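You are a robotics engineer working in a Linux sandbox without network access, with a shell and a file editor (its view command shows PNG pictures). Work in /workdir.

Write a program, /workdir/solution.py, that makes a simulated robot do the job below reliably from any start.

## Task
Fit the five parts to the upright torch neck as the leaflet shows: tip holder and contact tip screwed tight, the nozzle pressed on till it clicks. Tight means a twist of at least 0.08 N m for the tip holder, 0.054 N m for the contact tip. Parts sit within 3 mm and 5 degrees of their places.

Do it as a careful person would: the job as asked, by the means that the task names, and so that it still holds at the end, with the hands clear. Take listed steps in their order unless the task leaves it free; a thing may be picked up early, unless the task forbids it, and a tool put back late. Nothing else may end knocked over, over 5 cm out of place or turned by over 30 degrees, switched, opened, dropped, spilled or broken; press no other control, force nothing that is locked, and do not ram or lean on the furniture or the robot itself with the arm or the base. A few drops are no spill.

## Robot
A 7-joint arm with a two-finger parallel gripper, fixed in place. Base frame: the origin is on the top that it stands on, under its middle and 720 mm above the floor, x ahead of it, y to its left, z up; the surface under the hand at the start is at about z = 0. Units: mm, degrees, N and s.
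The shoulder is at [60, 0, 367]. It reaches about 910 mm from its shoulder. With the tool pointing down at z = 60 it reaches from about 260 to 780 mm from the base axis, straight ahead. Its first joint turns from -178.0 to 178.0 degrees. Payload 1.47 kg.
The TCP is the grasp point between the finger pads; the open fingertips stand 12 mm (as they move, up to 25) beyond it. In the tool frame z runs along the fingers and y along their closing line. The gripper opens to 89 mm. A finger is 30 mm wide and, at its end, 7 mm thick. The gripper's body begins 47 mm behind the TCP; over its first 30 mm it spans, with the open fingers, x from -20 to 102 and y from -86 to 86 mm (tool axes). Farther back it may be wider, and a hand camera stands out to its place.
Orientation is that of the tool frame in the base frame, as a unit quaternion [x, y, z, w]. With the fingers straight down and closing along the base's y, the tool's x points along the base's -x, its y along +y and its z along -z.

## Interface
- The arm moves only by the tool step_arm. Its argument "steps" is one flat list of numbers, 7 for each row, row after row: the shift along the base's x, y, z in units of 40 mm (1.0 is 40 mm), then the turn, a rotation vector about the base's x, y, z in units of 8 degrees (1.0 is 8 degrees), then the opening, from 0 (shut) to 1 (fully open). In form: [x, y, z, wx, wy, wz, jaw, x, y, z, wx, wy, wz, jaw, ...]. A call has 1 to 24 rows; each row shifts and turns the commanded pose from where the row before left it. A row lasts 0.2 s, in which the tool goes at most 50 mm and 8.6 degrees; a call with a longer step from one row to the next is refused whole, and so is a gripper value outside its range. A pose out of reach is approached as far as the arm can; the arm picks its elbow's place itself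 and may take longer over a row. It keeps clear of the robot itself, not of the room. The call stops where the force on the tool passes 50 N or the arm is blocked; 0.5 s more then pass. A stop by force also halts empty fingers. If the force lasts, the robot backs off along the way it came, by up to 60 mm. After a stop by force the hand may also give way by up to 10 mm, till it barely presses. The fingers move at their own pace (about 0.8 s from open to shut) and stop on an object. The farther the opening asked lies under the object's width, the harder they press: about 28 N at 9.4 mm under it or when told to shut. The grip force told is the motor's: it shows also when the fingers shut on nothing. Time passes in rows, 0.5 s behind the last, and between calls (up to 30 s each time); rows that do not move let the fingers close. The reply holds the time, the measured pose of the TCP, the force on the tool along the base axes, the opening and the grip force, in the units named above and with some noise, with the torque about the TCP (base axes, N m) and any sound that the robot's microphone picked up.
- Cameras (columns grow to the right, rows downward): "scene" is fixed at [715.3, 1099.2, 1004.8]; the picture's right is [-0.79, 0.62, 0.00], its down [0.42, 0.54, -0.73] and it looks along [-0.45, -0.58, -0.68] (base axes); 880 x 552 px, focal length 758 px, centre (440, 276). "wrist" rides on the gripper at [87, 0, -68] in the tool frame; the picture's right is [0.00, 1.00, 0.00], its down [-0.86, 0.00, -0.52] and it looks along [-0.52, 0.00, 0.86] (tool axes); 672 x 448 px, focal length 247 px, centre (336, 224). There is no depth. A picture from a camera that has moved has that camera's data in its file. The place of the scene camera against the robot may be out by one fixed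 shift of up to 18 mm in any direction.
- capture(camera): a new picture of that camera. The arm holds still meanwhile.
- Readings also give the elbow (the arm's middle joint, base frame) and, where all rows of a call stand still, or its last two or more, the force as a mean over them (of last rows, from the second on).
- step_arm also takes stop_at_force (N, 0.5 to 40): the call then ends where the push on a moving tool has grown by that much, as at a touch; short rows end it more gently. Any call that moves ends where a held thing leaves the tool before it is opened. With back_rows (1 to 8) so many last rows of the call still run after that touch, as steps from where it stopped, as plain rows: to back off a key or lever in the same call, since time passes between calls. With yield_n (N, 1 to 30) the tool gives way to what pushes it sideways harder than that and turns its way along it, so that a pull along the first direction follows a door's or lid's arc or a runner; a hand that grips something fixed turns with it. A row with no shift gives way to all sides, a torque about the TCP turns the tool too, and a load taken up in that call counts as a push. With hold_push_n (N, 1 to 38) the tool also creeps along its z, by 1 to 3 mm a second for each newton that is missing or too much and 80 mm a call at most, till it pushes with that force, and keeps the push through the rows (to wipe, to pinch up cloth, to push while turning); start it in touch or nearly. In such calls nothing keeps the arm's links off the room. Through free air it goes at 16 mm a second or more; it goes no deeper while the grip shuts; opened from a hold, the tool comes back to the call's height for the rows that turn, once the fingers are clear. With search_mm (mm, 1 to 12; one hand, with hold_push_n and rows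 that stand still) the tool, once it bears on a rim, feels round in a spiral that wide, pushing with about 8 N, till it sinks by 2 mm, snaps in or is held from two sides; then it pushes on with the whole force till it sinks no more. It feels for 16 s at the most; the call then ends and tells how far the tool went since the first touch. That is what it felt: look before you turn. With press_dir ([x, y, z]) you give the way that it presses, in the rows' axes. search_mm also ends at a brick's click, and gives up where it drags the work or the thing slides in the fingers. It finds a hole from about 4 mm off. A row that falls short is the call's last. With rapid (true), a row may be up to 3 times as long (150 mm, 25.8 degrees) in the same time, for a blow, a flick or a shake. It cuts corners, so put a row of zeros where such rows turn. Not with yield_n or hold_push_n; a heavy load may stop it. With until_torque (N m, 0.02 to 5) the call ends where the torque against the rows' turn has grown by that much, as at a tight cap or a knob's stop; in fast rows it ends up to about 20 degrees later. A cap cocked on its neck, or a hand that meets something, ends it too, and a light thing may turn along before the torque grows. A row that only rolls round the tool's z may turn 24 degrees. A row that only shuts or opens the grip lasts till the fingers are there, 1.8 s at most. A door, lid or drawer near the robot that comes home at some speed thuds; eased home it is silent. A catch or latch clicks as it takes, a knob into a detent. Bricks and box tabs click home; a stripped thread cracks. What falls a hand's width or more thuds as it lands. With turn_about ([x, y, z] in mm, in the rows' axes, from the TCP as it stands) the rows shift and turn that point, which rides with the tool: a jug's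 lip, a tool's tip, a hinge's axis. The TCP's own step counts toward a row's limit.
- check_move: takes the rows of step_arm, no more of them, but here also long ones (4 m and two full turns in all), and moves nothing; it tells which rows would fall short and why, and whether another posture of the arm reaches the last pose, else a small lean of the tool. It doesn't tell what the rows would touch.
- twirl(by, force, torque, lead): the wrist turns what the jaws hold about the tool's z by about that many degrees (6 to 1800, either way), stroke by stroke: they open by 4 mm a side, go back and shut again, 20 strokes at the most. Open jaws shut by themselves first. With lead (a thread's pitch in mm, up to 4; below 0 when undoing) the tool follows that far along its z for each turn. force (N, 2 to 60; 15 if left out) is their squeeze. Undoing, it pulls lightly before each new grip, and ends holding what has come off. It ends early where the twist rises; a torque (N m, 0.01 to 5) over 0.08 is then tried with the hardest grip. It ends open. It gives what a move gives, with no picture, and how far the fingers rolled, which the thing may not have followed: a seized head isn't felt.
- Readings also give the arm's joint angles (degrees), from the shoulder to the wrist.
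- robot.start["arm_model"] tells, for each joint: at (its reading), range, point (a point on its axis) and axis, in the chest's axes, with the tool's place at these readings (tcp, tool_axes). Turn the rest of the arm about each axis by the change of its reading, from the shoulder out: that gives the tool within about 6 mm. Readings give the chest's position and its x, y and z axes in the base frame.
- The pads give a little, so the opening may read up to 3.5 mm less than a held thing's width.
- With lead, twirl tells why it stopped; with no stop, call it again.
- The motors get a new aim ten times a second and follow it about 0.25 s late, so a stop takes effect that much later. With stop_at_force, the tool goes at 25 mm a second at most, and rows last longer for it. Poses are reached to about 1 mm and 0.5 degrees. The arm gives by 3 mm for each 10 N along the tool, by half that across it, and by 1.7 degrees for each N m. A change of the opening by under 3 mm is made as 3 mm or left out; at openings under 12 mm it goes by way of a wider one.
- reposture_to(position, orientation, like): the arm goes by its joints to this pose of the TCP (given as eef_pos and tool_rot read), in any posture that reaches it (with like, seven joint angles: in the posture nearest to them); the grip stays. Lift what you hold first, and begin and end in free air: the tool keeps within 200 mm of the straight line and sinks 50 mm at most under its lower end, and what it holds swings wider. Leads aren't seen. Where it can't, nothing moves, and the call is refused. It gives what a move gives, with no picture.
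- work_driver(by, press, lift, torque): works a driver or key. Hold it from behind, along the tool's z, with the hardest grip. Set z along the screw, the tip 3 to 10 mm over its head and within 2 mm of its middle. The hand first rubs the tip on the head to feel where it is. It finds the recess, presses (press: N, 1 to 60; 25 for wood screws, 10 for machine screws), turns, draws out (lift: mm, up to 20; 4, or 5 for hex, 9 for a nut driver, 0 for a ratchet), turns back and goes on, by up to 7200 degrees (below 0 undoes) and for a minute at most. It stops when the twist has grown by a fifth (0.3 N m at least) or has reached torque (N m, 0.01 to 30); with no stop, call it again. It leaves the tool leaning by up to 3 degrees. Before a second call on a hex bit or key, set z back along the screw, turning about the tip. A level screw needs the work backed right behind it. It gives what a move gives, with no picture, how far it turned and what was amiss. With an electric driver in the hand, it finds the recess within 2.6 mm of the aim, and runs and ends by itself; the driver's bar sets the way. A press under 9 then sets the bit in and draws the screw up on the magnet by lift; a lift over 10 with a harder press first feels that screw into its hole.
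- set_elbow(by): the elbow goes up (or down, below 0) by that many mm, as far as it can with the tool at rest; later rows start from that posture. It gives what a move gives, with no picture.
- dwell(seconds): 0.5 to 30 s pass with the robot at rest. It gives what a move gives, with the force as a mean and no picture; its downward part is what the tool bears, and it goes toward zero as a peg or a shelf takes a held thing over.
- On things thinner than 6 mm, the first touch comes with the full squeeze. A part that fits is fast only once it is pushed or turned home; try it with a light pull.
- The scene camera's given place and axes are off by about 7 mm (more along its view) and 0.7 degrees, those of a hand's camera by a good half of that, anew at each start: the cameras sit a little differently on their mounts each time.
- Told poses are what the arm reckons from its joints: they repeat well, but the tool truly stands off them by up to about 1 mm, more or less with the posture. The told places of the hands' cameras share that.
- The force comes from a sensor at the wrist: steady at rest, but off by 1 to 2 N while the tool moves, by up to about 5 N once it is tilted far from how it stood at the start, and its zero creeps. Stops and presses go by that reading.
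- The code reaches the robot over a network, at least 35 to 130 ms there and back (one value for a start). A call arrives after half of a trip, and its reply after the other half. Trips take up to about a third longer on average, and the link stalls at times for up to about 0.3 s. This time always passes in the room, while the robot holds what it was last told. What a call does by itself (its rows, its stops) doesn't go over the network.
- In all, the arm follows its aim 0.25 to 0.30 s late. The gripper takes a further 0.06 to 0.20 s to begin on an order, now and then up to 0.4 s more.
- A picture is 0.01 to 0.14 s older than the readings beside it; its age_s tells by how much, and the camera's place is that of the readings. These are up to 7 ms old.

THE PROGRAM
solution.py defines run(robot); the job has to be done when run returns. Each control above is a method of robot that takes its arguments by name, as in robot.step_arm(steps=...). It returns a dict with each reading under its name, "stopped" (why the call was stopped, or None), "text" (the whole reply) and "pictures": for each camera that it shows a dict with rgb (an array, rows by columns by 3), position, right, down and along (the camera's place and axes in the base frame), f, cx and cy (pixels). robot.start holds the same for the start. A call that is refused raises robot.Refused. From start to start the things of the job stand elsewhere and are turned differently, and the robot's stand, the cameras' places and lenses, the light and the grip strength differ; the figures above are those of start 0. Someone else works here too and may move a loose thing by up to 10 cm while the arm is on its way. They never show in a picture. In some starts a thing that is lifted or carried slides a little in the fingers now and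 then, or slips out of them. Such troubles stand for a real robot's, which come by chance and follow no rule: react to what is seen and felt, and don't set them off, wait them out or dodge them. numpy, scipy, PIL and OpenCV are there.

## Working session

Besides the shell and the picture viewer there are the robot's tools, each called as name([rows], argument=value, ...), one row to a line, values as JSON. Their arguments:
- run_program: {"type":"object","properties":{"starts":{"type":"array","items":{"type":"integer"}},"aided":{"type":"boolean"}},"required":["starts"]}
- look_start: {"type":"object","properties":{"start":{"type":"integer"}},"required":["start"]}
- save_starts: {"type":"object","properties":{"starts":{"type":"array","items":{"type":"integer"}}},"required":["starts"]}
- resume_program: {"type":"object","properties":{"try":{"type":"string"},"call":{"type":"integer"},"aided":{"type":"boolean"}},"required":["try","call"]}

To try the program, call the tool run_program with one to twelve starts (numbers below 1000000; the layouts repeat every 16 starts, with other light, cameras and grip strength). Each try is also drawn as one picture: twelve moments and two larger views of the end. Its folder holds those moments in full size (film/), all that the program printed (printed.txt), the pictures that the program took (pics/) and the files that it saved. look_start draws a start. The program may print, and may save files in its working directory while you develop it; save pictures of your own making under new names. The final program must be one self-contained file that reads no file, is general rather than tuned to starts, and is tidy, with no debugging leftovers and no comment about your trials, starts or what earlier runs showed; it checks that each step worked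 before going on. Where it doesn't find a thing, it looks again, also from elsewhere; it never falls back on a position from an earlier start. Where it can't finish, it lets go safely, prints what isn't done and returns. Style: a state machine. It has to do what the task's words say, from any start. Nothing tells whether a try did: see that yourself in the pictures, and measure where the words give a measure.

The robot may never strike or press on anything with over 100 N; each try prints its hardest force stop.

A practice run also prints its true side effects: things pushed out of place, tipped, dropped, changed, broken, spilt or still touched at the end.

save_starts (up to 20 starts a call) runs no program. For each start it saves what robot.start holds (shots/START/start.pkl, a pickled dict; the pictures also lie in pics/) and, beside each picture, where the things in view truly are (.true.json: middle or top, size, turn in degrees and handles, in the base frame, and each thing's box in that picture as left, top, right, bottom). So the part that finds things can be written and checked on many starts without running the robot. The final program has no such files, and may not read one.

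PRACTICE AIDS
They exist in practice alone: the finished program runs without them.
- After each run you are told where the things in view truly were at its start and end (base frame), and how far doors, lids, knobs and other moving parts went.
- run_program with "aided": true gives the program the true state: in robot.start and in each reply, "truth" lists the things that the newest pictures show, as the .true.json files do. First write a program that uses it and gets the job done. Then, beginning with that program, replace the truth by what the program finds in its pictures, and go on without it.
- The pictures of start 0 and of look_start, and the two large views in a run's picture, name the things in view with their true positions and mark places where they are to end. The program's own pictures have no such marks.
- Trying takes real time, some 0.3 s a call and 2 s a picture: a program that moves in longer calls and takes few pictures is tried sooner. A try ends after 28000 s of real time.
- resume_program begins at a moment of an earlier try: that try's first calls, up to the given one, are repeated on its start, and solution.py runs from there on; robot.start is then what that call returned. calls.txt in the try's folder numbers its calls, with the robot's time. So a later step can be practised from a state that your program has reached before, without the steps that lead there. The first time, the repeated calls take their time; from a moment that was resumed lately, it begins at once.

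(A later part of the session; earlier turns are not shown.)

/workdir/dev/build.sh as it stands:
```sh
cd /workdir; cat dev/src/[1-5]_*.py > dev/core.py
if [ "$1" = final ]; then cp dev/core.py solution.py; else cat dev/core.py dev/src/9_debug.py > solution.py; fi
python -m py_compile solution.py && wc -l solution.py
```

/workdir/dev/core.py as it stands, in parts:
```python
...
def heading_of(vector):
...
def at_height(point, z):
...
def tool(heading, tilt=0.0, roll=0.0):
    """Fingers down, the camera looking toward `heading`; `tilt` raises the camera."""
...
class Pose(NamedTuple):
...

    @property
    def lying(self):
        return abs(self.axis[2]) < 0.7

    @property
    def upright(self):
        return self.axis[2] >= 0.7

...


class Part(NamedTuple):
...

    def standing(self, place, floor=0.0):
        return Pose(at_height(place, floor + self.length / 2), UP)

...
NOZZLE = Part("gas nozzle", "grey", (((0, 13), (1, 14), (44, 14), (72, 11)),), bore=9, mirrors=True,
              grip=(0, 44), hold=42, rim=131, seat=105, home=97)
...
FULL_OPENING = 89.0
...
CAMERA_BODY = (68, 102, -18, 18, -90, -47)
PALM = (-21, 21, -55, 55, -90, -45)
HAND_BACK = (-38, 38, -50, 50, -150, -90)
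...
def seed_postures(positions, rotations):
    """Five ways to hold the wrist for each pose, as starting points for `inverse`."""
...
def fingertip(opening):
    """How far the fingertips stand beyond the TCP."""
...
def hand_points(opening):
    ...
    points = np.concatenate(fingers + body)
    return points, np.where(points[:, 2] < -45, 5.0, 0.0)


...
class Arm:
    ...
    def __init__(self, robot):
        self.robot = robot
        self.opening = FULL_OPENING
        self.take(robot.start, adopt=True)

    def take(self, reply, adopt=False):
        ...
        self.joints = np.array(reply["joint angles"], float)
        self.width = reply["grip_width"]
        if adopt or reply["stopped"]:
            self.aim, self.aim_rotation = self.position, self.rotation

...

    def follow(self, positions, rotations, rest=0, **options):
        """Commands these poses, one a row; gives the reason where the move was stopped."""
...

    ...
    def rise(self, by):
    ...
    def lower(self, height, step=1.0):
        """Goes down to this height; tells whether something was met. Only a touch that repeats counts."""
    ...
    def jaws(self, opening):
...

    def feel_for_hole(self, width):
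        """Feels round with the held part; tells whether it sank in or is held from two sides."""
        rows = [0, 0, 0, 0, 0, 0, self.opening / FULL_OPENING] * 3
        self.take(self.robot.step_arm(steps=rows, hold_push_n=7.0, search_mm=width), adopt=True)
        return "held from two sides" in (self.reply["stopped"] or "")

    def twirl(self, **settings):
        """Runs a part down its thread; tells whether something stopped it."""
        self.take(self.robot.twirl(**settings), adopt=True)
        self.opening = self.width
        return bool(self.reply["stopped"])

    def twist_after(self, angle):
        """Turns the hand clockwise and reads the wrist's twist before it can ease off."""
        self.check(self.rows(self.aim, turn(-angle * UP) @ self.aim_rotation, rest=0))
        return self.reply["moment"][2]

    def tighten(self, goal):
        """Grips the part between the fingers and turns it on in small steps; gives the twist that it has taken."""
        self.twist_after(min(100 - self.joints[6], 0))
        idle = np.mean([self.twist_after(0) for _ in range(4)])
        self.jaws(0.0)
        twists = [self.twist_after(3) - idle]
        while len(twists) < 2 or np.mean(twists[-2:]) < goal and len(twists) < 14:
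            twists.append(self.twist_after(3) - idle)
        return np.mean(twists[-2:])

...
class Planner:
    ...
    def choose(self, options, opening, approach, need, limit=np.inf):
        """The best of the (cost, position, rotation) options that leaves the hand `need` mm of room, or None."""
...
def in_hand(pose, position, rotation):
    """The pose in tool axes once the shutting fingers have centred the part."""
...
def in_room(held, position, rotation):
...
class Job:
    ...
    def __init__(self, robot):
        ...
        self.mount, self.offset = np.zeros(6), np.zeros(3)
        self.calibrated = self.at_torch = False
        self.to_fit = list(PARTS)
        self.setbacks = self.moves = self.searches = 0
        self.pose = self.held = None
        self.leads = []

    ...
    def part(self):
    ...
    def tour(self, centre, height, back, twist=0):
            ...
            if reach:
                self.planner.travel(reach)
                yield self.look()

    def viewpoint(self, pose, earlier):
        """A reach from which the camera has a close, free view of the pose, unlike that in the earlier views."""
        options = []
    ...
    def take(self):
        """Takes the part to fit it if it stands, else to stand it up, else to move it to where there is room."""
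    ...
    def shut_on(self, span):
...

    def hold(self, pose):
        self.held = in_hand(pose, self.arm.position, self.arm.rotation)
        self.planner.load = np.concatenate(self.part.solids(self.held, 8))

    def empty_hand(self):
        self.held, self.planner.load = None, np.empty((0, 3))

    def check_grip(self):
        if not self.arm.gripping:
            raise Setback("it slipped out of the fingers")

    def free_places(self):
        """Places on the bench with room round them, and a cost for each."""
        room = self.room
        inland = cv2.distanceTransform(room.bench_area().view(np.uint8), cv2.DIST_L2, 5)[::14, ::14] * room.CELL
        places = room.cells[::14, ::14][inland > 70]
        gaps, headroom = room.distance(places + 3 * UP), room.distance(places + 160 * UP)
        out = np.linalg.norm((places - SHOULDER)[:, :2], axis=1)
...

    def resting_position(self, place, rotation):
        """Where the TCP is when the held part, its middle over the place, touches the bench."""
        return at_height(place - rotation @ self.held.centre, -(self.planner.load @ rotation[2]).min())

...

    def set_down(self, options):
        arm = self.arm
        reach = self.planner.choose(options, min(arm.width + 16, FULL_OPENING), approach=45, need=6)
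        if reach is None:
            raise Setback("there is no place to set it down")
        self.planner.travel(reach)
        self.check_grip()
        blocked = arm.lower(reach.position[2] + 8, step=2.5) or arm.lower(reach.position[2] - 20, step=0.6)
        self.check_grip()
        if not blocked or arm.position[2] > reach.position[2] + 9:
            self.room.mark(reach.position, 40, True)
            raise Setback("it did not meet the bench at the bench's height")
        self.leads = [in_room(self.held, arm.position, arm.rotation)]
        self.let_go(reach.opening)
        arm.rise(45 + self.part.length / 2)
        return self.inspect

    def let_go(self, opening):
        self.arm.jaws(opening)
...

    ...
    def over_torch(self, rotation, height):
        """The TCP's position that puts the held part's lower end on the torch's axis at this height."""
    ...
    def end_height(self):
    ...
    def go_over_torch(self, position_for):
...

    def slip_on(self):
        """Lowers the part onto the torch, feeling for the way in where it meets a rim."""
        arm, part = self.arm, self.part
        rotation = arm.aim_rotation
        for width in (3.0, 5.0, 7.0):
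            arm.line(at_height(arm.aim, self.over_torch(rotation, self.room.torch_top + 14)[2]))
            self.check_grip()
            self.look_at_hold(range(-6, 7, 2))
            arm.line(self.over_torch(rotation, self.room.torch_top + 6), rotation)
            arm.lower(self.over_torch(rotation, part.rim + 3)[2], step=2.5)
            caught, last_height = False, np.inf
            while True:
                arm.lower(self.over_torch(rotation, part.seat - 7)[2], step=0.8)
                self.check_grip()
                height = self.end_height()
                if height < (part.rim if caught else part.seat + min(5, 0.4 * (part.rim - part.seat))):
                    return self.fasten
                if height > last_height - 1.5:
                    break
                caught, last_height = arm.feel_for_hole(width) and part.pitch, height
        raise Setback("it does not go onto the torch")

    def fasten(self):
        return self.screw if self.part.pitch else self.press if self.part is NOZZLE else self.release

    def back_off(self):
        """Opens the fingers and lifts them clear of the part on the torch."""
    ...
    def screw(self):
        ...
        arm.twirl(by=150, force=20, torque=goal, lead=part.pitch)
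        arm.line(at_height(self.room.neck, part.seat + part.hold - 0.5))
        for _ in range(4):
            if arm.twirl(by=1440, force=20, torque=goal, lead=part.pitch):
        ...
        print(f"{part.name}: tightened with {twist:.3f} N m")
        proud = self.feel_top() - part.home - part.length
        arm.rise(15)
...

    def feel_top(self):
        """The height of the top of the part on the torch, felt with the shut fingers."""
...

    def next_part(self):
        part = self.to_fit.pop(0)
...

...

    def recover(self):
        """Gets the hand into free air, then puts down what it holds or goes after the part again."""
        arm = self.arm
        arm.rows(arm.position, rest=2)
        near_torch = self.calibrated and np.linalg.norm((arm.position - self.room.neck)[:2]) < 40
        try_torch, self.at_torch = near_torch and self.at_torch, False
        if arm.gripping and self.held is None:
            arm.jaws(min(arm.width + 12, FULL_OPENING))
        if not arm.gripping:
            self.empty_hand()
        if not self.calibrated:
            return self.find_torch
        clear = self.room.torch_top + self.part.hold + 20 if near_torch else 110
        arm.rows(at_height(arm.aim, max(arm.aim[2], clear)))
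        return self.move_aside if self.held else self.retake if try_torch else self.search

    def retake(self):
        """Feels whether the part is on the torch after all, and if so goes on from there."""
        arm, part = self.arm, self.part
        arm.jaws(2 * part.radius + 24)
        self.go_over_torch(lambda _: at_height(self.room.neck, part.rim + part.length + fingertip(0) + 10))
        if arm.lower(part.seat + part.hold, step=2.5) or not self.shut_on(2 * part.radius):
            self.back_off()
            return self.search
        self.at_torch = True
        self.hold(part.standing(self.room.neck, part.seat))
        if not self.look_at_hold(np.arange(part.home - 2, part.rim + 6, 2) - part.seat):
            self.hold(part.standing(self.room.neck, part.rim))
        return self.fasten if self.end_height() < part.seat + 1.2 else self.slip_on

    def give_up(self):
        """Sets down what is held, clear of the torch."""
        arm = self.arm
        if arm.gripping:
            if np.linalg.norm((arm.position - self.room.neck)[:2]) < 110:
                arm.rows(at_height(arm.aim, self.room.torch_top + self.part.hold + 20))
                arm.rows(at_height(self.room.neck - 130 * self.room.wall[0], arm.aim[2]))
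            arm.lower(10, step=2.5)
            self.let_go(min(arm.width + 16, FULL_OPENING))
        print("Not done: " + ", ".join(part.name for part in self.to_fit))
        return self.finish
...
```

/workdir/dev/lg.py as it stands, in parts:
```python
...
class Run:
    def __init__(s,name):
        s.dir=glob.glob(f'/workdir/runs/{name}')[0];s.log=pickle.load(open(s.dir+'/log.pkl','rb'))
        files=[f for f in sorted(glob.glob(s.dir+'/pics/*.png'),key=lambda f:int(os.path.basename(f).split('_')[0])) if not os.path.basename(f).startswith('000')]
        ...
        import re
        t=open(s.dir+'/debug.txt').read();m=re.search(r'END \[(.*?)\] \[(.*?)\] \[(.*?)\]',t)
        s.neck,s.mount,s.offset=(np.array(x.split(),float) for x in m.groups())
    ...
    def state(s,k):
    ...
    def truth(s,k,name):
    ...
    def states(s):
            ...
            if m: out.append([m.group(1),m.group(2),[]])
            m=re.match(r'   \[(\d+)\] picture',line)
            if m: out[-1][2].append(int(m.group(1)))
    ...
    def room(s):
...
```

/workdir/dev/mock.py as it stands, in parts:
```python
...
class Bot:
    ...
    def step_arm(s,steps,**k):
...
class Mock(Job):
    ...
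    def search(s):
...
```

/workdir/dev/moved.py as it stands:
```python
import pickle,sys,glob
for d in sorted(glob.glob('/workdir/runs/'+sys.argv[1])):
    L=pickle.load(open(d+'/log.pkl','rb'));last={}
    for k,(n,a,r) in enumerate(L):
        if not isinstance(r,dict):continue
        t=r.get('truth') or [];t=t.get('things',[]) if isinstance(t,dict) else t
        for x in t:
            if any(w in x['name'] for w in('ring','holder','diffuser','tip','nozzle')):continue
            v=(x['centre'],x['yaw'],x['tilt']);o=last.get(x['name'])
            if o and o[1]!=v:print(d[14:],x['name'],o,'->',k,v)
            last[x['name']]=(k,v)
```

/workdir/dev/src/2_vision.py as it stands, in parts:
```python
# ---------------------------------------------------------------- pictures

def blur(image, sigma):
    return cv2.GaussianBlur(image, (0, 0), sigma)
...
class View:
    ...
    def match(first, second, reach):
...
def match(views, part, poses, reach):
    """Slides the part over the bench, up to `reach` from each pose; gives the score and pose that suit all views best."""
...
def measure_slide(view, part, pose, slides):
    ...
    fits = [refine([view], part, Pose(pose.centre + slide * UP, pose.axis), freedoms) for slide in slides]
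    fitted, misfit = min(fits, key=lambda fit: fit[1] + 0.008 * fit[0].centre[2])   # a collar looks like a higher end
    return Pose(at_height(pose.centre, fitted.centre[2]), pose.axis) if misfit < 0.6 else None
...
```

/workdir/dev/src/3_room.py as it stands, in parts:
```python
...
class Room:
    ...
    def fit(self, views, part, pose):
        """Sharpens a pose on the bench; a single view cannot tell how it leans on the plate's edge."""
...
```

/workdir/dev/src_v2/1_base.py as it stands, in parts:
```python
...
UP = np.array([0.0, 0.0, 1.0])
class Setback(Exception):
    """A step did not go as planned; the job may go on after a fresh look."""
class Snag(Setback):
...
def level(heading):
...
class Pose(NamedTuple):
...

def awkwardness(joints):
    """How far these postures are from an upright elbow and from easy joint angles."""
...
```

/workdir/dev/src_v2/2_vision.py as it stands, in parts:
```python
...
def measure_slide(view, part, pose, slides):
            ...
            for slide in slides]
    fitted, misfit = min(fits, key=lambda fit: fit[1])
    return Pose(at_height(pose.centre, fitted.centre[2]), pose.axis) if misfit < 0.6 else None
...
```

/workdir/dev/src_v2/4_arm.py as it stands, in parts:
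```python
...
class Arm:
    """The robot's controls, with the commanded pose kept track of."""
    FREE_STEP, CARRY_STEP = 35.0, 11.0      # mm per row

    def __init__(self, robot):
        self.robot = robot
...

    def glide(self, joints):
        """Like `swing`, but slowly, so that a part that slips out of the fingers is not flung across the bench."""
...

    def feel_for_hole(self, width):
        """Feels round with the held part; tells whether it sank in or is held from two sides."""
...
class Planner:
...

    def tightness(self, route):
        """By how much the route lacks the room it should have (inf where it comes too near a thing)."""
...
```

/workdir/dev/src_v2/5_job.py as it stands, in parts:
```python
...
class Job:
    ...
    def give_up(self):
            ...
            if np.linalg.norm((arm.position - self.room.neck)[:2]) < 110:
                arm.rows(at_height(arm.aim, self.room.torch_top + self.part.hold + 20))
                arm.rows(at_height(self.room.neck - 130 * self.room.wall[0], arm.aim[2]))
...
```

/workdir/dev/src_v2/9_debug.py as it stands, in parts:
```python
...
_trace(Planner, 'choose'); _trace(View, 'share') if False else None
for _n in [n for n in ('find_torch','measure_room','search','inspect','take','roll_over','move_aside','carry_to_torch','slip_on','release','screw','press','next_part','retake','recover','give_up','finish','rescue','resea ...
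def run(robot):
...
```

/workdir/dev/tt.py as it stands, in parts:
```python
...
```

```bash
cd /workdir/dev; cat > ed.py <<'E'
def sub(f,a,b):
    f='/workdir/dev/src/'+f
    t=open(f).read();assert t.count(a)==1,(f,a,t.count(a));open(f,'w').write(t.replace(a,b))
def between(f,a,b,new):
    f='/workdir/dev/src/'+f
    t=open(f).read();assert t.count(a)==1,(f,a,t.count(a));i=t.index(a);j=t.index(b,i+1);open(f,'w').write(t[:i]+new+t[j:])
E
python - <<'E'
from ed import *
sub('2_vision.py',"key=lambda fit: fit[1] + 0.008 * fit[0].centre[2])   # a collar looks like a higher end","key=lambda fit: fit[1])")
between('4_arm.py','    def glide(self, joints):','    def feel_for_hole','''    def glide(self, route):
        """Carries a part slowly through these postures, so that it is not flung across the bench if it slips out."""
        way, width = in_between([self.joints, *route], 0.5), self.width
        positions, rotations = (chain[:, 7] for chain in forward(way))
        spins = np.degrees(Rotation.from_matrix(rotations[1:] @ rotations[:-1].transpose(0, 2, 1)).magnitude())
        shifts, bends = np.linalg.norm(np.diff(positions, axis=0), axis=1), abs(np.diff(way, axis=0)).max(1)
        clock = np.cumsum(np.max([shifts / self.CARRY_STEP, spins / 5, bends / 5], 0))
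        stops = 1 + np.searchsorted(clock, np.linspace(0, clock[-1], 2 + int(clock[-1]))[1:])
        for leg in np.array_split(stops, 1 + len(stops) // 12):
            self.check(self.follow(positions[leg], rotations[leg]))
            if abs(self.width - width) > self.WIDTH_PLAY:
                raise Setback("it has shifted in the fingers")
            if abs(self.joints - way[leg[-1]]).max() > 20 and not self.swing(way[leg[-1]]):
                return False
        return True

''')
sub('4_arm.py','''    FREE_STEP, CARRY_STEP = 35.0, 11.0      # mm per row
''','''    FREE_STEP, CARRY_STEP = 35.0, 11.0      # mm per row
    WIDTH_PLAY = 1.5                        # by how much the grip's width may change while it holds a part
''')
sub('1_base.py','''def awkwardness(joints):''','''def in_between(route, spacing):
    """Postures along a route of postures, no more than `spacing` degrees apart."""
    legs = [np.linspace(a, b, 2 + int(abs(b - a).max() / spacing))[1:] for a, b in zip(route, route[1:])]
    return np.concatenate([[route[0]], *legs])


def awkwardness(joints):''')
between('4_arm.py','    def tightness(self, route):','\n\n# ------','''    def routes(self, goal):
        """Ways to this posture as (cost, postures): by the joints, with the hand lifted at either end."""
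        exits, entries = self.lifted(self.arm.joints), self.lifted(goal)
        return [(i + j, [exits[i]] * (i > 0) + [entries[j]] * (j > 0) + [goal])
                for i, j in np.ndindex(len(exits), len(entries))]

    def low_routes(self, goal):
        """Likewise for a held part: ways that keep it low, so that it does not fall far if it slips out."""
        seeds, shares = np.linspace(self.arm.joints, goal, 41), np.linspace(0, 1, 41)[:, None]
        positions, rotations = (chain[:, 7] for chain in forward(seeds))
        straight = positions[0] + shares * (positions[-1] - positions[0])
        hump = np.minimum(2 - abs(4 * shares - 2), 1) * UP
        routes = [(8 + 3 * cost, route) for cost, route in self.routes(goal)]
        for arch in (0, 20, 45, 75, 110):
            way, reached = inverse(straight + arch * hump, rotations, seeds)
            if reached.all() and abs(np.diff(way, axis=0)).max() < 12:
                routes.append((arch / 8, list(way[1:])))
        return routes

    def tightness(self, route):
        """By how much the route lacks the room it should have (inf where it comes too near a thing)."""
        path = in_between([self.arm.joints, *route], 2.0)
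        places, frames = forward(path)
        gone = np.r_[0, np.cumsum(np.linalg.norm(np.diff(places[:, 7], axis=0), axis=1))]
        lack = 0.0
        for gaps in (self.arm_gaps(path), self.hand_gaps(places[:, 7], frames[:, 7], self.arm.width, off_bench=True)):
            wanted = np.minimum(gaps[0] + 0.15 * gone, gaps[-1] + 0.15 * (gone[-1] - gone)) - 4
            if (gaps < np.minimum(wanted, min(12, gaps[0] - 4, gaps[-1] - 4))).any():
                return np.inf
            lack += max((np.minimum(wanted, 35) - gaps).max(), 0)
        return lack

    def travel(self, reach):
        """Brings the hand over the reach; where the robot refuses a way, a higher one is tried."""
        arm, loaded = self.arm, len(self.load) > 0
        self.last_posture, tried = reach.joints, -1
        for _ in range(4):
            best, lowest = None, np.inf
            for cost, route in sorted((self.low_routes if loaded else self.routes)(reach.joints), key=lambda way: way[0]):
                if tried < cost < lowest:
                    total = cost + self.tightness(route)
                    if total < lowest:
                        best, lowest = (cost, route), total
            if best is None:
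                break
            if arm.glide(best[1]) if loaded else all(map(arm.swing, best[1])):
                return arm.line(reach.position + reach.approach * UP, reach.rotation)
            tried = best[0] + 1
        raise Snag("there is no free way for the arm")
''')
E
cd ..; sh dev/build.sh; cd dev; cat > lr.py <<'E'
from lg import *
import re,time
from mock import Bot
P={p.name:p for p in PARTS};out={}
for d in sorted(glob.glob('/workdir/runs/'+sys.argv[1])):
    try:r=Run(os.path.basename(d))
    except Exception as e: continue
    lines=open(d+'/debug.txt').read().split('\n');k=0;room=r.room()
    for i,line in enumerate(lines):
        m=re.match(r'   \[(\d+)\]',line)
        if m:k=int(m.group(1))
        m=re.match(r'== (roll_over|move_aside|carry_to_torch) (.*?) held P\(\[(.*?)\] az(.*?) el(.*?)\)',line)
        if not m:continue
        g=re.search(r'Reach\(.* q\[(.*?)\]',lines[i+1])
        if not g:continue
        goal=np.array(g.group(1).split(),float);part=P[m.group(2)];az,el=float(m.group(4)),float(m.group(5))
        held=Pose(np.array(m.group(3).split(),float),level(az)*np.cos(np.radians(el))+UP*np.sin(np.radians(el)))
        room.torch_top=max([120]+[p.home+p.length for p in PARTS[:PARTS.index(part)]])
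        class B: start=r.state(k)[2]
        arm=Arm(B);pl=Planner(arm,room);pl.load=np.concatenate(part.solids(held,8));t=time.time()
        res=[]
        for routes in (pl.routes(goal),pl.low_routes(goal)):
            sc=[(c+pl.tightness(w),c,w) for c,w in routes];tot,c,w=min(sc,key=lambda x:x[0])
            way=in_between([arm.joints,*w],1);pp,ff=forward(way);z=(pp[:,7]+ff[:,7]@held.centre)[:,2]
            L=np.linalg.norm(np.diff(pp[:,7],axis=0),axis=1)
            res+=[z.max(),L.sum(),min(tot-c,99),len(w)>5]
        out.setdefault(m.group(1),[]).append(res)
for k,v in out.items():
    v=np.array(v,float);print(k,len(v),'low share',v[:,7].mean())
    for j,n in enumerate(('zmax','len','lack')):print('  ',n,np.percentile(v[:,j],[10,50,75,90,100]),'->',np.percentile(v[:,4+j],[10,50,75,90,100]))
E
time python lr.py '0[23][012]_*'
```

```text
1702 solution.py
carry_to_torch 87 low share 0.9540229885057471
   zmax [199.4 225.3 267.8 273.6 409.8] -> [174.9 197.1 224.7 245.8 325.2]
   len [257.5 282.4 327.5 369.8 729.7] -> [201.  227.7 248.7 267.4 729.7]
   lack [ 0.   0.   0.   0.  17.4] -> [ 0.   0.   0.   2.1 17.4]
move_aside 45 low share 0.8222222222222222
   zmax [ 60.1 111.  216.  294.1 380.3] -> [ 60.1 110.9 164.8 257.3 380.3]
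   len [  69.3  197.9  352.5  504.  1180.5] -> [  69.3  188.9  247.4  491.9 1180.5]
   lack [0.  0.  0.  0.  4.8] -> [0.  0.  0.  3.8 9.3]
roll_over 63 low share 0.8412698412698413
   zmax [125.5 221.3 301.8 311.2 450.7] -> [ 60.9  80.6 161.8 223.7 449.5]
   len [ 237.9  463.9  624.7  696.1 1284.9] -> [  49.1  184.   383.   625.5 1273.7]
   lack [ 0.   0.   0.   0.2 18. ] -> [0.  0.  0.3 2.9 9.7]
real	2m38.593s
user	2m27.957s
sys	0m9.428s
```

```bash
cd /workdir/dev; python - <<'E'
from ed import *
sub('4_arm.py','''            if abs(self.joints - way[leg[-1]]).max() > 20 and not self.swing(way[leg[-1]]):
                return False
''','''            astray = abs(self.joints - way[leg[-1]]).max()
            if astray > 45 or astray > 20 and not self.swing(way[leg[-1]]):
                return False
''')
sub('4_arm.py','''        self.opening = FULL_OPENING
        self.take(robot.start, adopt=True)
''','''        self.opening, self.clicked = FULL_OPENING, False
        self.take(robot.start, adopt=True)
''')
sub('4_arm.py','''        self.width = reply["grip_width"]
''','''        self.force, self.width = np.array(reply["ft_force"], float), reply["grip_width"]
        self.clicked |= any(word in str(reply.get("heard")) for word in ("snap", "click"))
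''')
sub('4_arm.py','''    def follow(self, positions''','''    @property
    def heading(self):
        return round(heading_of(-self.aim_rotation[:, 0]))

    def follow(self, positions''')
between('4_arm.py','    def feel_for_hole','    def twist_after','''    def feel_for_hole(self, width):
        """Feels round with the held part, in a spiral this wide, till it sinks in."""
        rows = [0, 0, 0, 0, 0, 0, self.opening / FULL_OPENING] * 3
        self.take(self.robot.step_arm(steps=rows, hold_push_n=7.0, search_mm=width), adopt=True)

    def push(self, place, limit, floor):
        """Pushes down over the place in small steps, till something clicks or the force or the floor is reached."""
        idle, clicked = self.force, self.clicked
        for _ in range(30):
            force = self.force - idle
            if self.clicked != clicked or force[2] > limit or self.position[2] < floor:
                break
            sideways = (0.1 * force + 0.5 * (place - self.position)) * [1, 1, 0]
            if self.rows(self.aim + sideways - (2.0 if force[2] < 30 else 1.1) * UP, rest=2):
                break
        self.rows(self.position, step=6, rest=2)

    def twirl(self, **settings):
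        """Runs a part down its thread; tells whether something stopped it."""
        self.take(self.robot.twirl(**settings), adopt=True)
        self.opening = self.width
        if self.width < 4:
            raise Setback("it is not between the fingers")
        return bool(self.reply["stopped"])

''')
sub('1_base.py','''    def standing(self, place, floor=0.0):''','''    @property
    def entered(self):
        """Height under which the lower end has surely found its way onto the torch."""
        return self.rim - min(0.3 * (self.rim - self.seat), 4)

    def standing(self, place, floor=0.0):''')
sub('1_base.py','''PALM = (-21, 21, -55, 55, -90, -45)''','''PALM_DEPTH = 45.0
PALM = (-21, 21, -55, 55, -90, -PALM_DEPTH)''')
sub('1_base.py','''points[:, 2] < -45, 5.0''','''points[:, 2] < -PALM_DEPTH, 5.0''')

J='5_job.py'
sub(J,'''        self.pose = self.held = None
''','''        self.pose = self.held = self.held_width = None
''')
between(J,'    def hold(self, pose):','    def free_places','''    def hold(self, pose):
        self.held, self.held_width = in_hand(pose, self.arm.position, self.arm.rotation), self.arm.width
        self.planner.load = self.held_points()

    def held_points(self):
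        return np.concatenate(self.part.solids(self.held, 8))

    def empty_hand(self):
        self.held, self.planner.load = None, np.empty((0, 3))

    def check_grip(self):
        if not self.arm.gripping:
            raise Setback("it slipped out of the fingers")
        if abs(self.arm.width - self.held_width) > Arm.WIDTH_PLAY:
            raise Setback("it has shifted in the fingers")

''')
sub(J,'-(self.planner.load @ rotation[2]).min())','-(self.held_points() @ rotation[2]).min())')
between(J,'    def set_down(self, options):','    def let_go','''    def set_down(self, options):
        """Takes the part to the best of these places and lowers it till it bears, however it sits in the fingers."""
        arm = self.arm
        approach = 45 + (self.held_points() @ arm.rotation[2]).min() - (self.planner.load @ arm.rotation[2]).min()
        reach = self.planner.choose(options, min(arm.width + 16, FULL_OPENING), approach, need=6)
        if reach is None:
            raise Setback("there is no place to set it down")
        self.planner.travel(reach)
        self.check_grip()
        if not (arm.lower(reach.position[2] + 8, step=2.5) or arm.lower(reach.position[2] - 25, step=0.6)):
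            raise Setback("it did not meet the bench")
        self.leads = [in_room(self.held, reach.position, arm.rotation)]
        self.let_go(max(reach.opening, min(2 * self.part.radius + 16, arm.width + 24)))
        arm.rise(45 + self.part.length / 2)
        return self.inspect

''')
sub(J,'''        self.planner.travel(reach)
        self.arm.line(reach.position)

    def look_at_hold''','''        self.planner.travel(reach)
        if self.arm.lower(reach.position[2], step=3):
            raise Setback("the torch was met higher up than it should be")

    def look_at_hold''')
between(J,'    def slip_on(self):','    def fasten(self):','''    def slip_on(self):
        """Lowers the part onto the torch, feeling for the way in where it meets a rim."""
        arm, part = self.arm, self.part
        rotation, clear = tool(arm.heading), self.room.torch_top + 14
        for width in (3.0, 5.0, 7.0):
            arm.line(at_height(arm.aim, self.over_torch(rotation, clear)[2]))
            self.check_grip()
            self.look_at_hold(range(-6, 7, 2))
            arm.line(self.over_torch(rotation, clear - 2), rotation)
            arm.lower(self.over_torch(rotation, part.rim + 3)[2], step=2.5)
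            last_height = np.inf
            while True:
                arm.lower(self.over_torch(rotation, part.seat - 7)[2], step=0.8)
                self.check_grip()
                height = self.end_height()
                if height < part.seat + min(5, 0.4 * (part.rim - part.seat)):
                    return self.fasten
                if height < part.entered and part.home < part.seat and (part is NOZZLE or last_height < np.inf):
                    return self.fasten
                if height > last_height - 1.5:
                    break
                arm.feel_for_hole(width)
                last_height = height
        raise Setback("it does not go onto the torch")

''')
sub(J,'''        arm.line(at_height(self.room.neck, part.seat + part.hold - 0.5))
''','''        arm.line(at_height(self.room.neck, part.seat + part.hold - 0.5), tool(arm.heading))
''')
between(J,'''        proud = self.feel_top() - part.home''','    def next_part','''        return self.check_height

    def press(self):
        """Pushes the nozzle on till it clicks, with the palm on its top; grips at right angles set it straight."""
        arm, part, neck = self.arm, self.part, self.room.neck
        self.empty_hand()
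        home = part.home + part.length - PALM_DEPTH
        headings = (arm.heading + 90 * np.sign(arm.joints[6] + 0.01), arm.heading)
        arm.line(at_height(neck, arm.aim[2]), tool(arm.heading))
        arm.lower(arm.aim[2] - 25, step=0.8)
        for heading, limit in zip(itertools.cycle(headings), (33, 33, 44, 44, 44)):
            was_home = arm.clicked
            arm.jaws(2 * part.radius + 10)
            arm.line(at_height(neck, arm.aim[2] + 2), tool(heading))
            arm.lower(home - 3, step=1.2)
            if not self.shut_on(2 * part.radius) or arm.position[2] > home + part.entered - part.home:
                raise Setback("it is not on the torch")
            arm.push(neck, 8 if was_home else limit, home - 4)
            if was_home:
                break
        self.back_off()
        if not arm.clicked:
            raise Setback("it did not click")
        return self.check_height

    def check_height(self):
        """Feels for the top of the fastened part with the shut fingers."""
        arm, top = self.arm, self.part.home + self.part.length
        arm.jaws(0.0)
        arm.lower(top + fingertip(0) - 5, step=0.8)
        proud = arm.position[2] - fingertip(0) - top
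        arm.rise(15)
        if abs(proud) > 2.3:
            raise Setback(f"it sits {proud:.1f} mm off its place")
        return self.next_part

''')
sub(J,'''        self.at_torch = False
        return self.search if''','''        self.at_torch = self.arm.clicked = False
        return self.search if''')
between(J,'    def recover(self):','    def give_up','''    def recover(self):
        """Gets the hand into free air, then puts down what it holds or goes after the part again."""
        arm, part = self.arm, self.part
        arm.rows(arm.position, rest=2)
        near_torch = self.calibrated and np.linalg.norm((arm.position - self.room.neck)[:2]) < 40
        try_torch, self.at_torch = near_torch and self.at_torch, False
        if arm.gripping and (self.held is None or try_torch and part is NOZZLE and self.end_height() < part.entered):
            arm.jaws(min(arm.width + 12, FULL_OPENING))
        if not self.calibrated:
            return self.find_torch
        sag = 0.0
        if arm.gripping:
            sag = 0.75 * part.length if abs(arm.width - self.held_width) > Arm.WIDTH_PLAY else 10.0
            self.planner.load = np.r_[self.held_points(), self.held_points() - sag * arm.rotation[2]]
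            self.held_width = arm.width
        else:
            self.empty_hand()
        clear = max(self.room.torch_top, part.rim + part.length * try_torch - 20) + part.hold + 20 if near_torch else 90
        arm.rows(at_height(arm.aim, max(arm.aim[2], clear + sag)))
        return self.move_aside if self.held else self.retake if try_torch else self.search

    def retake(self):
        """Feels whether the part is on the torch after all, and if so goes on from there."""
        arm, part = self.arm, self.part
        arm.jaws(2 * part.radius + 24)
        self.go_over_torch(lambda _: at_height(self.room.neck, part.rim + part.length + fingertip(0) + 10))
        lowest = part.home + part.length - PALM_DEPTH - 3 if part is NOZZLE else part.seat + part.hold
        if arm.lower(lowest, step=2.0) != (part is NOZZLE) or not self.shut_on(2 * part.radius):
            self.back_off()
            return self.search
        self.at_torch = True
        if part is NOZZLE:
            self.hold(part.standing(self.room.neck, arm.position[2] + PALM_DEPTH - part.length))
        else:
            self.hold(part.standing(self.room.neck, part.seat))
            if not self.look_at_hold(np.arange(part.home - 2, part.rim + 6, 2) - part.seat):
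                self.hold(part.standing(self.room.neck, part.rim))
        return self.fasten if self.end_height() < (part.entered if part is NOZZLE else part.seat + 1.2) else self.slip_on

''')
sub('9_debug.py',"'rescue','reseat','check_hold'","'check_height'")
E
cd ..; sh dev/build.sh; cd dev; python - <<'E'
from core import *
# joint 7 against heading
for h in (-60,0,60):
    p=np.array([[500,0,150.]]);R=tool(180+h)[None];q,ok=inverse(np.repeat(p,5,0),np.repeat(R,5,0),seed_postures(p,R));print(h,q[0].round())
E
```

```text
1745 solution.py
-60 [ -0.  12.   0. 135.   0.  33.  60.]
0 [ -0.  12.   0. 135.   0.  33.   0.]
60 [  0.  12.  -0. 135.  -0.  33. -60.]
```

```bash
cd /workdir/dev; python - <<'E'
from ed import *
J='5_job.py'
sub(J,'''            last_height = np.inf
            while True:
''','''            goal = part.entered if part is NOZZLE else part.seat + min(5, 0.4 * (part.rim - part.seat))
            last_height = np.inf
            while True:
''')
sub(J,'''                if height < part.seat + min(5, 0.4 * (part.rim - part.seat)):
                    return self.fasten
                if height < part.entered and part.home < part.seat and (part is NOZZLE or last_height < np.inf):
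                    return self.fasten
''','''                if height < goal:
                    return self.fasten
''')
sub(J,'''                last_height = height
''','''                goal, last_height = part.entered if part.pitch else goal, height
''')
sub(J,'(33, 33, 44, 44, 44)','(10, 33, 33, 44, 44, 44)')
sub(J,'''        clear = max(self.room.torch_top, part.rim + part.length * try_torch - 20) + part.hold + 20 if near_torch else 90
        arm.rows(at_height(arm.aim, max(arm.aim[2], clear + sag)))
''','''        arm.rows(at_height(arm.aim, max(arm.aim[2], (part.clear if near_torch else 90) + sag)))
''')
sub(J,'at_height(self.room.neck, part.rim + part.length + fingertip(0) + 10))','at_height(self.room.neck, part.clear))')
sub(J,'PALM_DEPTH - 3 if','PALM_DEPTH - 2 if')
sub(J,'at_height(arm.aim, self.room.torch_top + self.part.hold + 20)','at_height(arm.aim, max(arm.aim[2], self.part.clear))')
sub('1_base.py','''    def standing(self, place, floor=0.0):''','''    @property
    def clear(self):
        """Height of the TCP at which the fingers are clear of the part even if it rests on the rim."""
        return self.rim + self.length + 35

    def standing(self, place, floor=0.0):''')
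sub('4_arm.py','''        idle, clicked = self.force, self.clicked
        for _ in range(30):
            force = self.force - idle
            if self.clicked != clicked or force[2] > limit or self.position[2] < floor:
                break
            sideways = (0.1 * force + 0.5 * (place - self.position)) * [1, 1, 0]
            if self.rows(self.aim + sideways - (2.0 if force[2] < 30 else 1.1) * UP, rest=2):
''','''        clicked = self.clicked
        for _ in range(30):
            if self.clicked != clicked or self.force[2] > limit or self.position[2] < floor:
                break
            sideways = (0.1 * self.force + 0.5 * (place - self.position)) * [1, 1, 0]
            if self.rows(self.aim + sideways - (2.0 if self.force[2] < 30 else 1.1) * UP, rest=2):
''')
E
cd ..; sh dev/build.sh
```

```text
1747 solution.py
```

run_program(starts=[4,2,3,12], aided=true)

```text
start 4: the program ran to its end; ended at 1201 s after 669 calls; force stops 0; side effects: none; picture: runs/035_start4/film.png
truly, at the start (base frame, mm): insulating ring middle [526.0, 98.0, 6.0], turned -125.0 degrees; gas diffuser middle [386.0, 174.0, 10.0], turned 36.0 degrees; tip holder middle [406.0, 269.0, 8.0], turned -115.0 degrees; contact tip middle [394.0, 15.0, 6.0], turned -156.0 degrees; gas nozzle middle [636.0, 323.0, 14.0], turned -7.0 degrees; leaflet middle [687.0, -56.0, 133.0], turned -148.0 degrees
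truly, at the end (base frame, mm): insulating ring middle [483.0, 203.0, 91.0], turned -110.0 degrees; contact tip middle [483.0, 203.0, 149.0], turned -59.0 degrees; gas nozzle middle [483.0, 203.0, 134.0], turned 148.0 degrees; leaflet middle [687.0, -56.0, 133.0], turned -148.0 degrees
tip holder: it slipped out of the fingers
tip holder: it slipped out of the fingers
tip holder: it slipped out of the fingers
tip holder: not found
tip holder: it slipped out of the fingers
contact tip: it slipped out of the fingers
contact tip: it slipped out of the fingers
All five parts are fitted.

start 2: the program ran to its end; ended at 929 s after 502 calls; force stops 0; side effects: none; picture: runs/035_start2/film.png
truly, at the start (base frame, mm): insulating ring middle [324.0, 426.0, 6.0], turned 178.0 degrees; gas diffuser middle [560.0, 482.0, 10.0], turned 160.0 degrees; tip holder middle [423.0, 108.0, 8.0], turned 13.0 degrees; contact tip middle [225.0, 354.0, 6.0], turned -88.0 degrees; gas nozzle middle [663.0, 266.0, 14.0], turned -44.0 degrees; leaflet middle [504.0, -54.0, 133.0], turned -176.0 degrees
truly, at the end (base frame, mm): insulating ring middle [435.0, 252.0, 91.0], turned 154.0 degrees; contact tip middle [435.0, 252.0, 149.0], turned -54.0 degrees; gas nozzle middle [435.0, 252.0, 133.0], turned 123.0 degrees; leaflet middle [504.0, -54.0, 133.0], turned -176.0 degrees
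contact tip: it slipped out of the fingers
contact tip: it slipped out of the fingers
contact tip: it slipped out of the fingers
All five parts are fitted.

start 3: the program ran to its end; ended at 972 s after 513 calls; force stops 0; side effects: none; picture: runs/035_start3/film.png
truly, at the start (base frame, mm): insulating ring middle [649.0, 402.0, 6.0], turned -54.0 degrees; gas diffuser middle [382.0, 276.0, 10.0], turned 26.0 degrees; tip holder middle [438.0, 20.0, 8.0], turned 71.0 degrees; contact tip middle [367.0, 136.0, 6.0], turned -20.0 degrees; gas nozzle middle [639.0, 159.0, 14.0], turned 162.0 degrees; leaflet middle [680.0, -42.0, 133.0], turned -139.0 degrees
truly, at the end (base frame, mm): insulating ring middle [482.0, 203.0, 91.0], turned -68.0 degrees; contact tip middle [483.0, 203.0, 149.0], turned 146.0 degrees; gas nozzle middle [483.0, 203.0, 133.0], turned 101.0 degrees; leaflet middle [680.0, -42.0, 133.0], turned -139.0 degrees
insulating ring: it is no longer where it was
gas nozzle: it slipped out of the fingers
All five parts are fitted.

start 12: the program ran to its end; ended at 816 s after 419 calls; force stops 0; side effects: none; picture: runs/035_start12/film.png
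truly, at the start (base frame, mm): insulating ring middle [481.0, -312.0, 6.0], turned -145.0 degrees; gas diffuser middle [702.0, -216.0, 10.0], turned -109.0 degrees; tip holder middle [377.0, 61.0, 8.0], turned 91.0 degrees; contact tip middle [379.0, -141.0, 6.0], turned 160.0 degrees; gas nozzle middle [382.0, -255.0, 14.0], turned 129.0 degrees; leaflet middle [219.0, -391.0, 133.0], turned 130.0 degrees
truly, at the end (base frame, mm): insulating ring middle [486.0, -200.0, 91.0], turned -133.0 degrees; contact tip middle [486.0, -200.0, 149.0], turned -145.0 degrees; gas nozzle middle [486.0, -200.0, 133.0], turned 94.0 degrees; leaflet middle [219.0, -391.0, 133.0], turned 130.0 degrees
All five parts are fitted.
```

```bash
cd /workdir/dev; python summ.py '035_*'; python losses.py '035_*' | cut -c1-200; python moved.py '035_*'; cat > nz.py <<'E'
from lg import *
import re
for d in sorted(glob.glob('/workdir/runs/'+sys.argv[1])):
    r=Run(os.path.basename(d));lines=open(d+'/debug.txt').read().split('\n')
    i=[n for n,l in enumerate(lines) if l.startswith('== press')]
    if not i: continue
    k0=int(re.match(r'   \[(\d+)\]',lines[i[0]+1]).group(1));out=[];last=None
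    for k in range(k0-1,len(r.log)):
        n,a,rep=r.log[k]
        if n=='capture' or not isinstance(rep,dict):continue
        t=r.truth(k,'nozzle');s=f"{'G' if rep['grip_force']>10 else 'o'}{rep['eef_pos'][2]:.0f}/{rep['ft_force'][2]:.0f}N/{t['centre'][2]:.0f}/{t['tilt']}°{rep.get('heard','')}"
        if s!=last:out.append(s)
        last=s
    print(os.path.basename(d),' '.join(out) if len(sys.argv)>2 else (max(r.log[k][2]['ft_force'][2] for k in range(k0,len(r.log)) if r.log[k][0]!='capture'),out[-1]))
E
python nz.py '035_*' v
```

```text
035_start12 tw897.0 [15,12]+4 S138 tw904.0 [12,9]+2 snap(27.9N z122.4)
035_start2 tw899.0 [22,18]+1 thud tw912.0 [9,7,11]+6 S149 snap(27.0N z122.2)
035_start3 tw899.0 [10,6,12,14]+2 tw913.0 [9,8]+6 thud snap(22.4N z122.8)
035_start4 tw900.0 [10,9,10,10,14,10,24]+5 S171 tw913.0 [8,10]+5 snap(17.7N z123.6)
035_start2 cont 232 step dt 1.6 call 1.6 from [224. 347.  29.] to [224. 347.  74.] | part [224.0, 354.0, 6.0] 90 -> [221.0, 355.0, 6.0] 90 [[221.0, 355.0, 6.0], [221.0, 355.0, 6.0]] rolled 9
035_start2 cont 267 step dt 10.8 call 1.3 from [409. 425. 185.] to [444. 417. 212.] | part [407.0, 444.0, 170.0] 78 -> [561.0, 514.0, 6.0] 91 [[561.0, 514.0, 6.0], [561.0, 514.0, 6.0]] rolled 152
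035_start2 cont 299 step dt 6.1 call 4.3 from [553. 514.  72.] to [550. 478.  89.] | part [561.0, 514.0, 50.0] 90 -> [563.0, 481.0, 6.0] 90 [[563.0, 481.0, 6.0], [563.0, 481.0, 6.0]] rolled 13
035_start3 nozz 377 step dt 4.0 call 1.8 from [662. 215. 113.] to [629. 213. 167.] | part [662.0, 216.0, 107.0] 0 -> [692.0, 228.0, 17.0] 91 [[689.0, 227.0, 14.0], [689.0, 227.0, 14.0]] rolled 62
035_start4 hold 109 step dt 12.6 call 1.9 from [477. 319.  70.] to [492. 329.  69.] | part [489.0, 304.0, 57.0] 44 -> [470.0, 283.0, 8.0] 90 [[470.0, 283.0, 8.0], [470.0, 283.0, 8.0]] rolled 51
035_start4 hold 143 step dt 5.0 call 3.2 from [466. 286.  74.] to [476. 304.  73.] | part [470.0, 283.0, 56.0] 90 -> [484.0, 298.0, 8.0] 90 [[484.0, 298.0, 8.0], [484.0, 298.0, 8.0]] rolled 10
035_start4 hold 178 step dt 1.8 call 1.8 from [475. 297.  30.] to [475. 297.  75.] | part [484.0, 298.0, 8.0] 90 -> [452.0, 284.0, 8.0] 90 [[452.0, 284.0, 8.0], [452.0, 284.0, 8.0]] rolled 26
035_start4 hold 261 step dt 7.9 call 1.9 from [546. 334.  71.] to [538. 335.  71.] | part [554.0, 329.0, 50.0] 92 -> [556.0, 326.0, 8.0] 90 [[556.0, 326.0, 8.0], [556.0, 326.0, 8.0]] rolled 20
035_start4 cont 433 step dt 11.2 call 2.0 from [511. 120.  72.] to [549. 155.  71.] | part [520.0, 135.0, 55.0] 83 -> [578.0, 209.0, 6.0] 90 [[583.0, 231.0, 6.0], [583.0, 231.0, 6.0]] rolled 83
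035_start4 cont 468 step dt 1.5 call 1.5 from [590. 228.  30.] to [589. 228.  69.] | part [583.0, 230.0, 6.0] 90 -> [591.0, 228.0, 6.0] 90 [[591.0, 228.0, 6.0], [591.0, 228.0, 6.0]] rolled 2
035_start12 G150/0N/143/0° G149/0N/143/0° o149/0N/143/0° o151/0N/143/0° o133/1N/143/1° o132/0N/143/1° G132/0N/143/1° G132/4N/143/1° G132/7N/142/1° G132/9N/142/0° G128/8N/139/0° G128/12N/139/0° G128/0N/139/1° o128/0N/139/1° o130/0N/139/1° o129/1N/139/1° G129/0N/139/1° G129/5N/139/1° G129/9N/139/1° G129/13N/139/1° G128/16N/139/1° G128/19N/138/1° G128/22N/138/1° G127/26N/138/0° G127/28N/137/0° G122/23N/133/0°snap G123/1N/133/1° o123/1N/133/1° o124/0N/133/1° o123/1N/133/1° G123/0N/133/0° G123/5N/133/0° G123/10N/133/0° G123/1N/133/0° o123/0N/133/0° o216/0N/133/0° G216/0N/133/0° G196/0N/133/0° G194/1N/133/0° G208/0N/133/0° G300/0N/133/0°
035_start2 G149/1N/142/1° G150/1N/143/1° o149/0N/143/1° o150/0N/143/1° o132/1N/143/1° o132/0N/143/1° G132/1N/143/1° G132/5N/143/1° G131/8N/142/1° G131/10N/141/1° G131/1N/142/1° o132/1N/142/1° o133/1N/143/1° o132/0N/143/1° G133/2N/143/1° G132/3N/143/1° G132/7N/142/1° G131/10N/141/1° G130/11N/141/1° G128/12N/139/1° G128/15N/139/0° G128/18N/138/0° G127/21N/138/0° G127/25N/138/0° G127/27N/137/0° G122/22N/133/0°snap G122/1N/133/0° o122/0N/133/0° o124/0N/133/0° o122/0N/133/0° o122/1N/133/0° G122/0N/133/0° G122/5N/133/0° G122/10N/133/0° G122/1N/133/0° o122/0N/133/0° o216/0N/133/0° G216/0N/133/0° G196/-0N/133/0° G193/1N/133/0° G208/0N/133/0° G300/0N/133/0°
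035_start3 G157/0N/143/0° G157/-0N/143/0° G156/1N/143/0° o156/0N/143/1° o158/0N/143/1° o132/0N/143/0° o132/1N/143/0° G132/0N/142/1° G132/5N/142/1° G131/6N/142/1° G129/6N/140/1° G129/9N/139/1° G128/12N/139/1° G128/0N/139/1° o129/1N/139/1° o130/0N/139/1° o129/1N/139/1° G129/0N/139/1° G129/5N/139/1° G129/9N/139/1° G128/12N/139/1° G128/16N/138/1° G127/18N/138/1° G127/22N/137/1° G123/16N/133/1°snap G123/0N/133/1° o123/1N/133/1° o124/0N/133/1° o123/1N/133/1° G123/0N/133/1° G123/5N/133/0° G123/9N/133/0° G123/0N/133/1° o123/0N/133/1° o216/-0N/133/1° o216/0N/133/1° G216/0N/133/1° G196/0N/133/1° G194/1N/133/1° G194/1N/133/0° G208/-0N/133/0° G300/0N/133/0°
035_start4 G149/0N/143/0° G149/1N/143/1° G148/-1N/142/0° o148/0N/142/0° o149/0N/142/0° o132/0N/142/0° o132/0N/142/1° G132/0N/142/0° G132/4N/142/0° G130/5N/140/0° G129/7N/139/0° G129/10N/139/0° G128/14N/138/0° G128/0N/138/0° o128/0N/138/0° o129/0N/138/0° o128/1N/138/0° o128/0N/138/1° G128/0N/138/1° G128/5N/138/1° G128/9N/138/1° G128/12N/138/1° G127/16N/138/1° G127/18N/137/1° G124/14N/134/0°snap G124/0N/134/1° o124/1N/134/1° o125/0N/134/1° o124/0N/134/1° G124/0N/134/1° G124/5N/134/1° G124/10N/134/1° G124/1N/134/1° o123/0N/134/1° o216/0N/134/1° o215/0N/134/1° G215/0N/134/1° G195/0N/134/1° G194/1N/134/1° G209/0N/134/1° G301/0N/134/1°
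```

```bash
cd /workdir; grep -n "not found" runs/035_start4/debug.txt; grep -v "repo\|step\|refine\|choose" runs/035_start4/debug.txt | grep -B22 -A16 "not found" | cut -c1-220; cd dev; python tt.py 035_start4 holder 176 230 4 | cut -c1-150
```

```text
386:tip holder: not found
== search tip holder held None truth ([452.0, 284.0, 8.0], 90)
   [185] picture 40
   [188] picture 41
   [191] picture 42
   [194] picture 43
   candidates ((0.91 P([451.19 282.77   7.9 ] az0.0 el0.0))) 0.2s
== inspect tip holder held None truth ([452.0, 284.0, 8.0], 90)
   [198] picture 44
   band_contrast 0.61 0.0s
   identify (0.90 P([452.16 283.15   7.9 ] az174.6 el0.0) 4.07) 0.1s
   [203] picture 45
   band_contrast 0.61 0.0s
   band_contrast 1.04 0.0s
   identify (0.90 P([452.14 283.15   7.9 ] az174.7 el0.0) 5.51) 0.1s
== take tip holder held None truth ([452.0, 284.0, 8.0], 90)
   [207] picture 46
== roll_over tip holder held P([-2.21  0.   23.32] az0.0 el-18.0) truth ([451.0, 283.0, 53.0], 90)
== inspect tip holder held None truth ([523.0, 327.0, 14.0], 0)
   [231] picture 47
   band_contrast 1.18 0.0s
   identify (0.40 P([552.92 331.78   7.9 ] az10.1 el0.0) 7.87) 0.1s
== inspect tip holder held None truth ([566.0, 335.0, 8.0], 90)
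tip holder: not found
== search tip holder held None truth ([566.0, 335.0, 8.0], 90)
   [234] picture 48
   [237] picture 49
   [240] picture 50
   [243] picture 51
   candidates ((0.91 P([566.24 333.82   7.9 ] az15.0 el0.0))) 0.2s
== inspect tip holder held None truth ([566.0, 335.0, 8.0], 90)
   [246] picture 52
   band_contrast 0.70 0.0s
   identify (0.92 P([566.81 334.73   7.9 ] az-168.3 el0.0) 4.65) 0.1s
   [249] picture 53
   band_contrast -0.69 0.0s
   band_contrast -0.98 0.0s
   identify (0.92 P([566.62 334.78   7.9 ] az-168.2 el0.0) 5.59) 0.1s
== take tip holder held None truth ([566.0, 335.0, 8.0], 90)
   [253] picture 54
176 step [475.2, 297.2, 29.7] [-0.2, -0.3, 0.2] 34.4 [([484.0, 298.0, 8.0], 91.0, 90)] 
180 step [474.5, 296.9, 89.9] [0.0, -0.3, 0.3] 0.0 [([452.0, 284.0, 8.0], -95.0, 90)] 
184 step [435.8, 219.7, 250.4] [0.1, -0.3, 0.1] 60.1 [([452.0, 284.0, 8.0], -95.0, 90)] 
192 repo [466.4, 155.4, 249.7] [0.1, -0.5, 0.2] 60.1 [([452.0, 284.0, 8.0], -95.0, 90)] 
196 repo [451.0, 282.4, 80.1] [-0.1, -0.7, 0.0] 60.1 [([452.0, 284.0, 8.0], -95.0, 90)] 
200 repo [451.9, 283.5, 170.3] [-0.2, -0.7, 0.0] 60.1 [([452.0, 284.0, 8.0], -95.0, 90)] 
204 repo [442.7, 284.1, 74.7] [-0.1, -0.3, 0.3] 60.1 [([452.0, 284.0, 8.0], -95.0, 90)] 
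208 step [442.8, 284.0, 74.5] [0.0, -0.2, 0.2] 34.1 [([452.0, 284.0, 8.0], -95.0, 90)] 
212 step [442.9, 283.5, 29.5] [0.1, -0.4, 0.3] 34.1 [([452.0, 284.0, 8.0], -95.0, 90)] 
216 step [470.4, 307.3, 71.8] [-0.1, -0.4, 0.1] 16.1 [([481.0, 297.0, 54.0], 179.0, 93)] 
220 step [504.4, 335.8, 68.5] [-0.3, -0.4, 0.0] 16.1 [([523.0, 327.0, 59.0], 126.0, 1)] 
224 step [504.3, 335.5, 27.2] [0.9, -1.1, 1.2] 16.1 [([523.0, 327.0, 18.0], 126.0, 1)] 1: the force on the tool chang
228 repo [504.2, 335.1, 246.5] [-0.1, -0.3, 0.4] 60.1 [([523.0, 327.0, 14.0], 128.0, 0)] 
```

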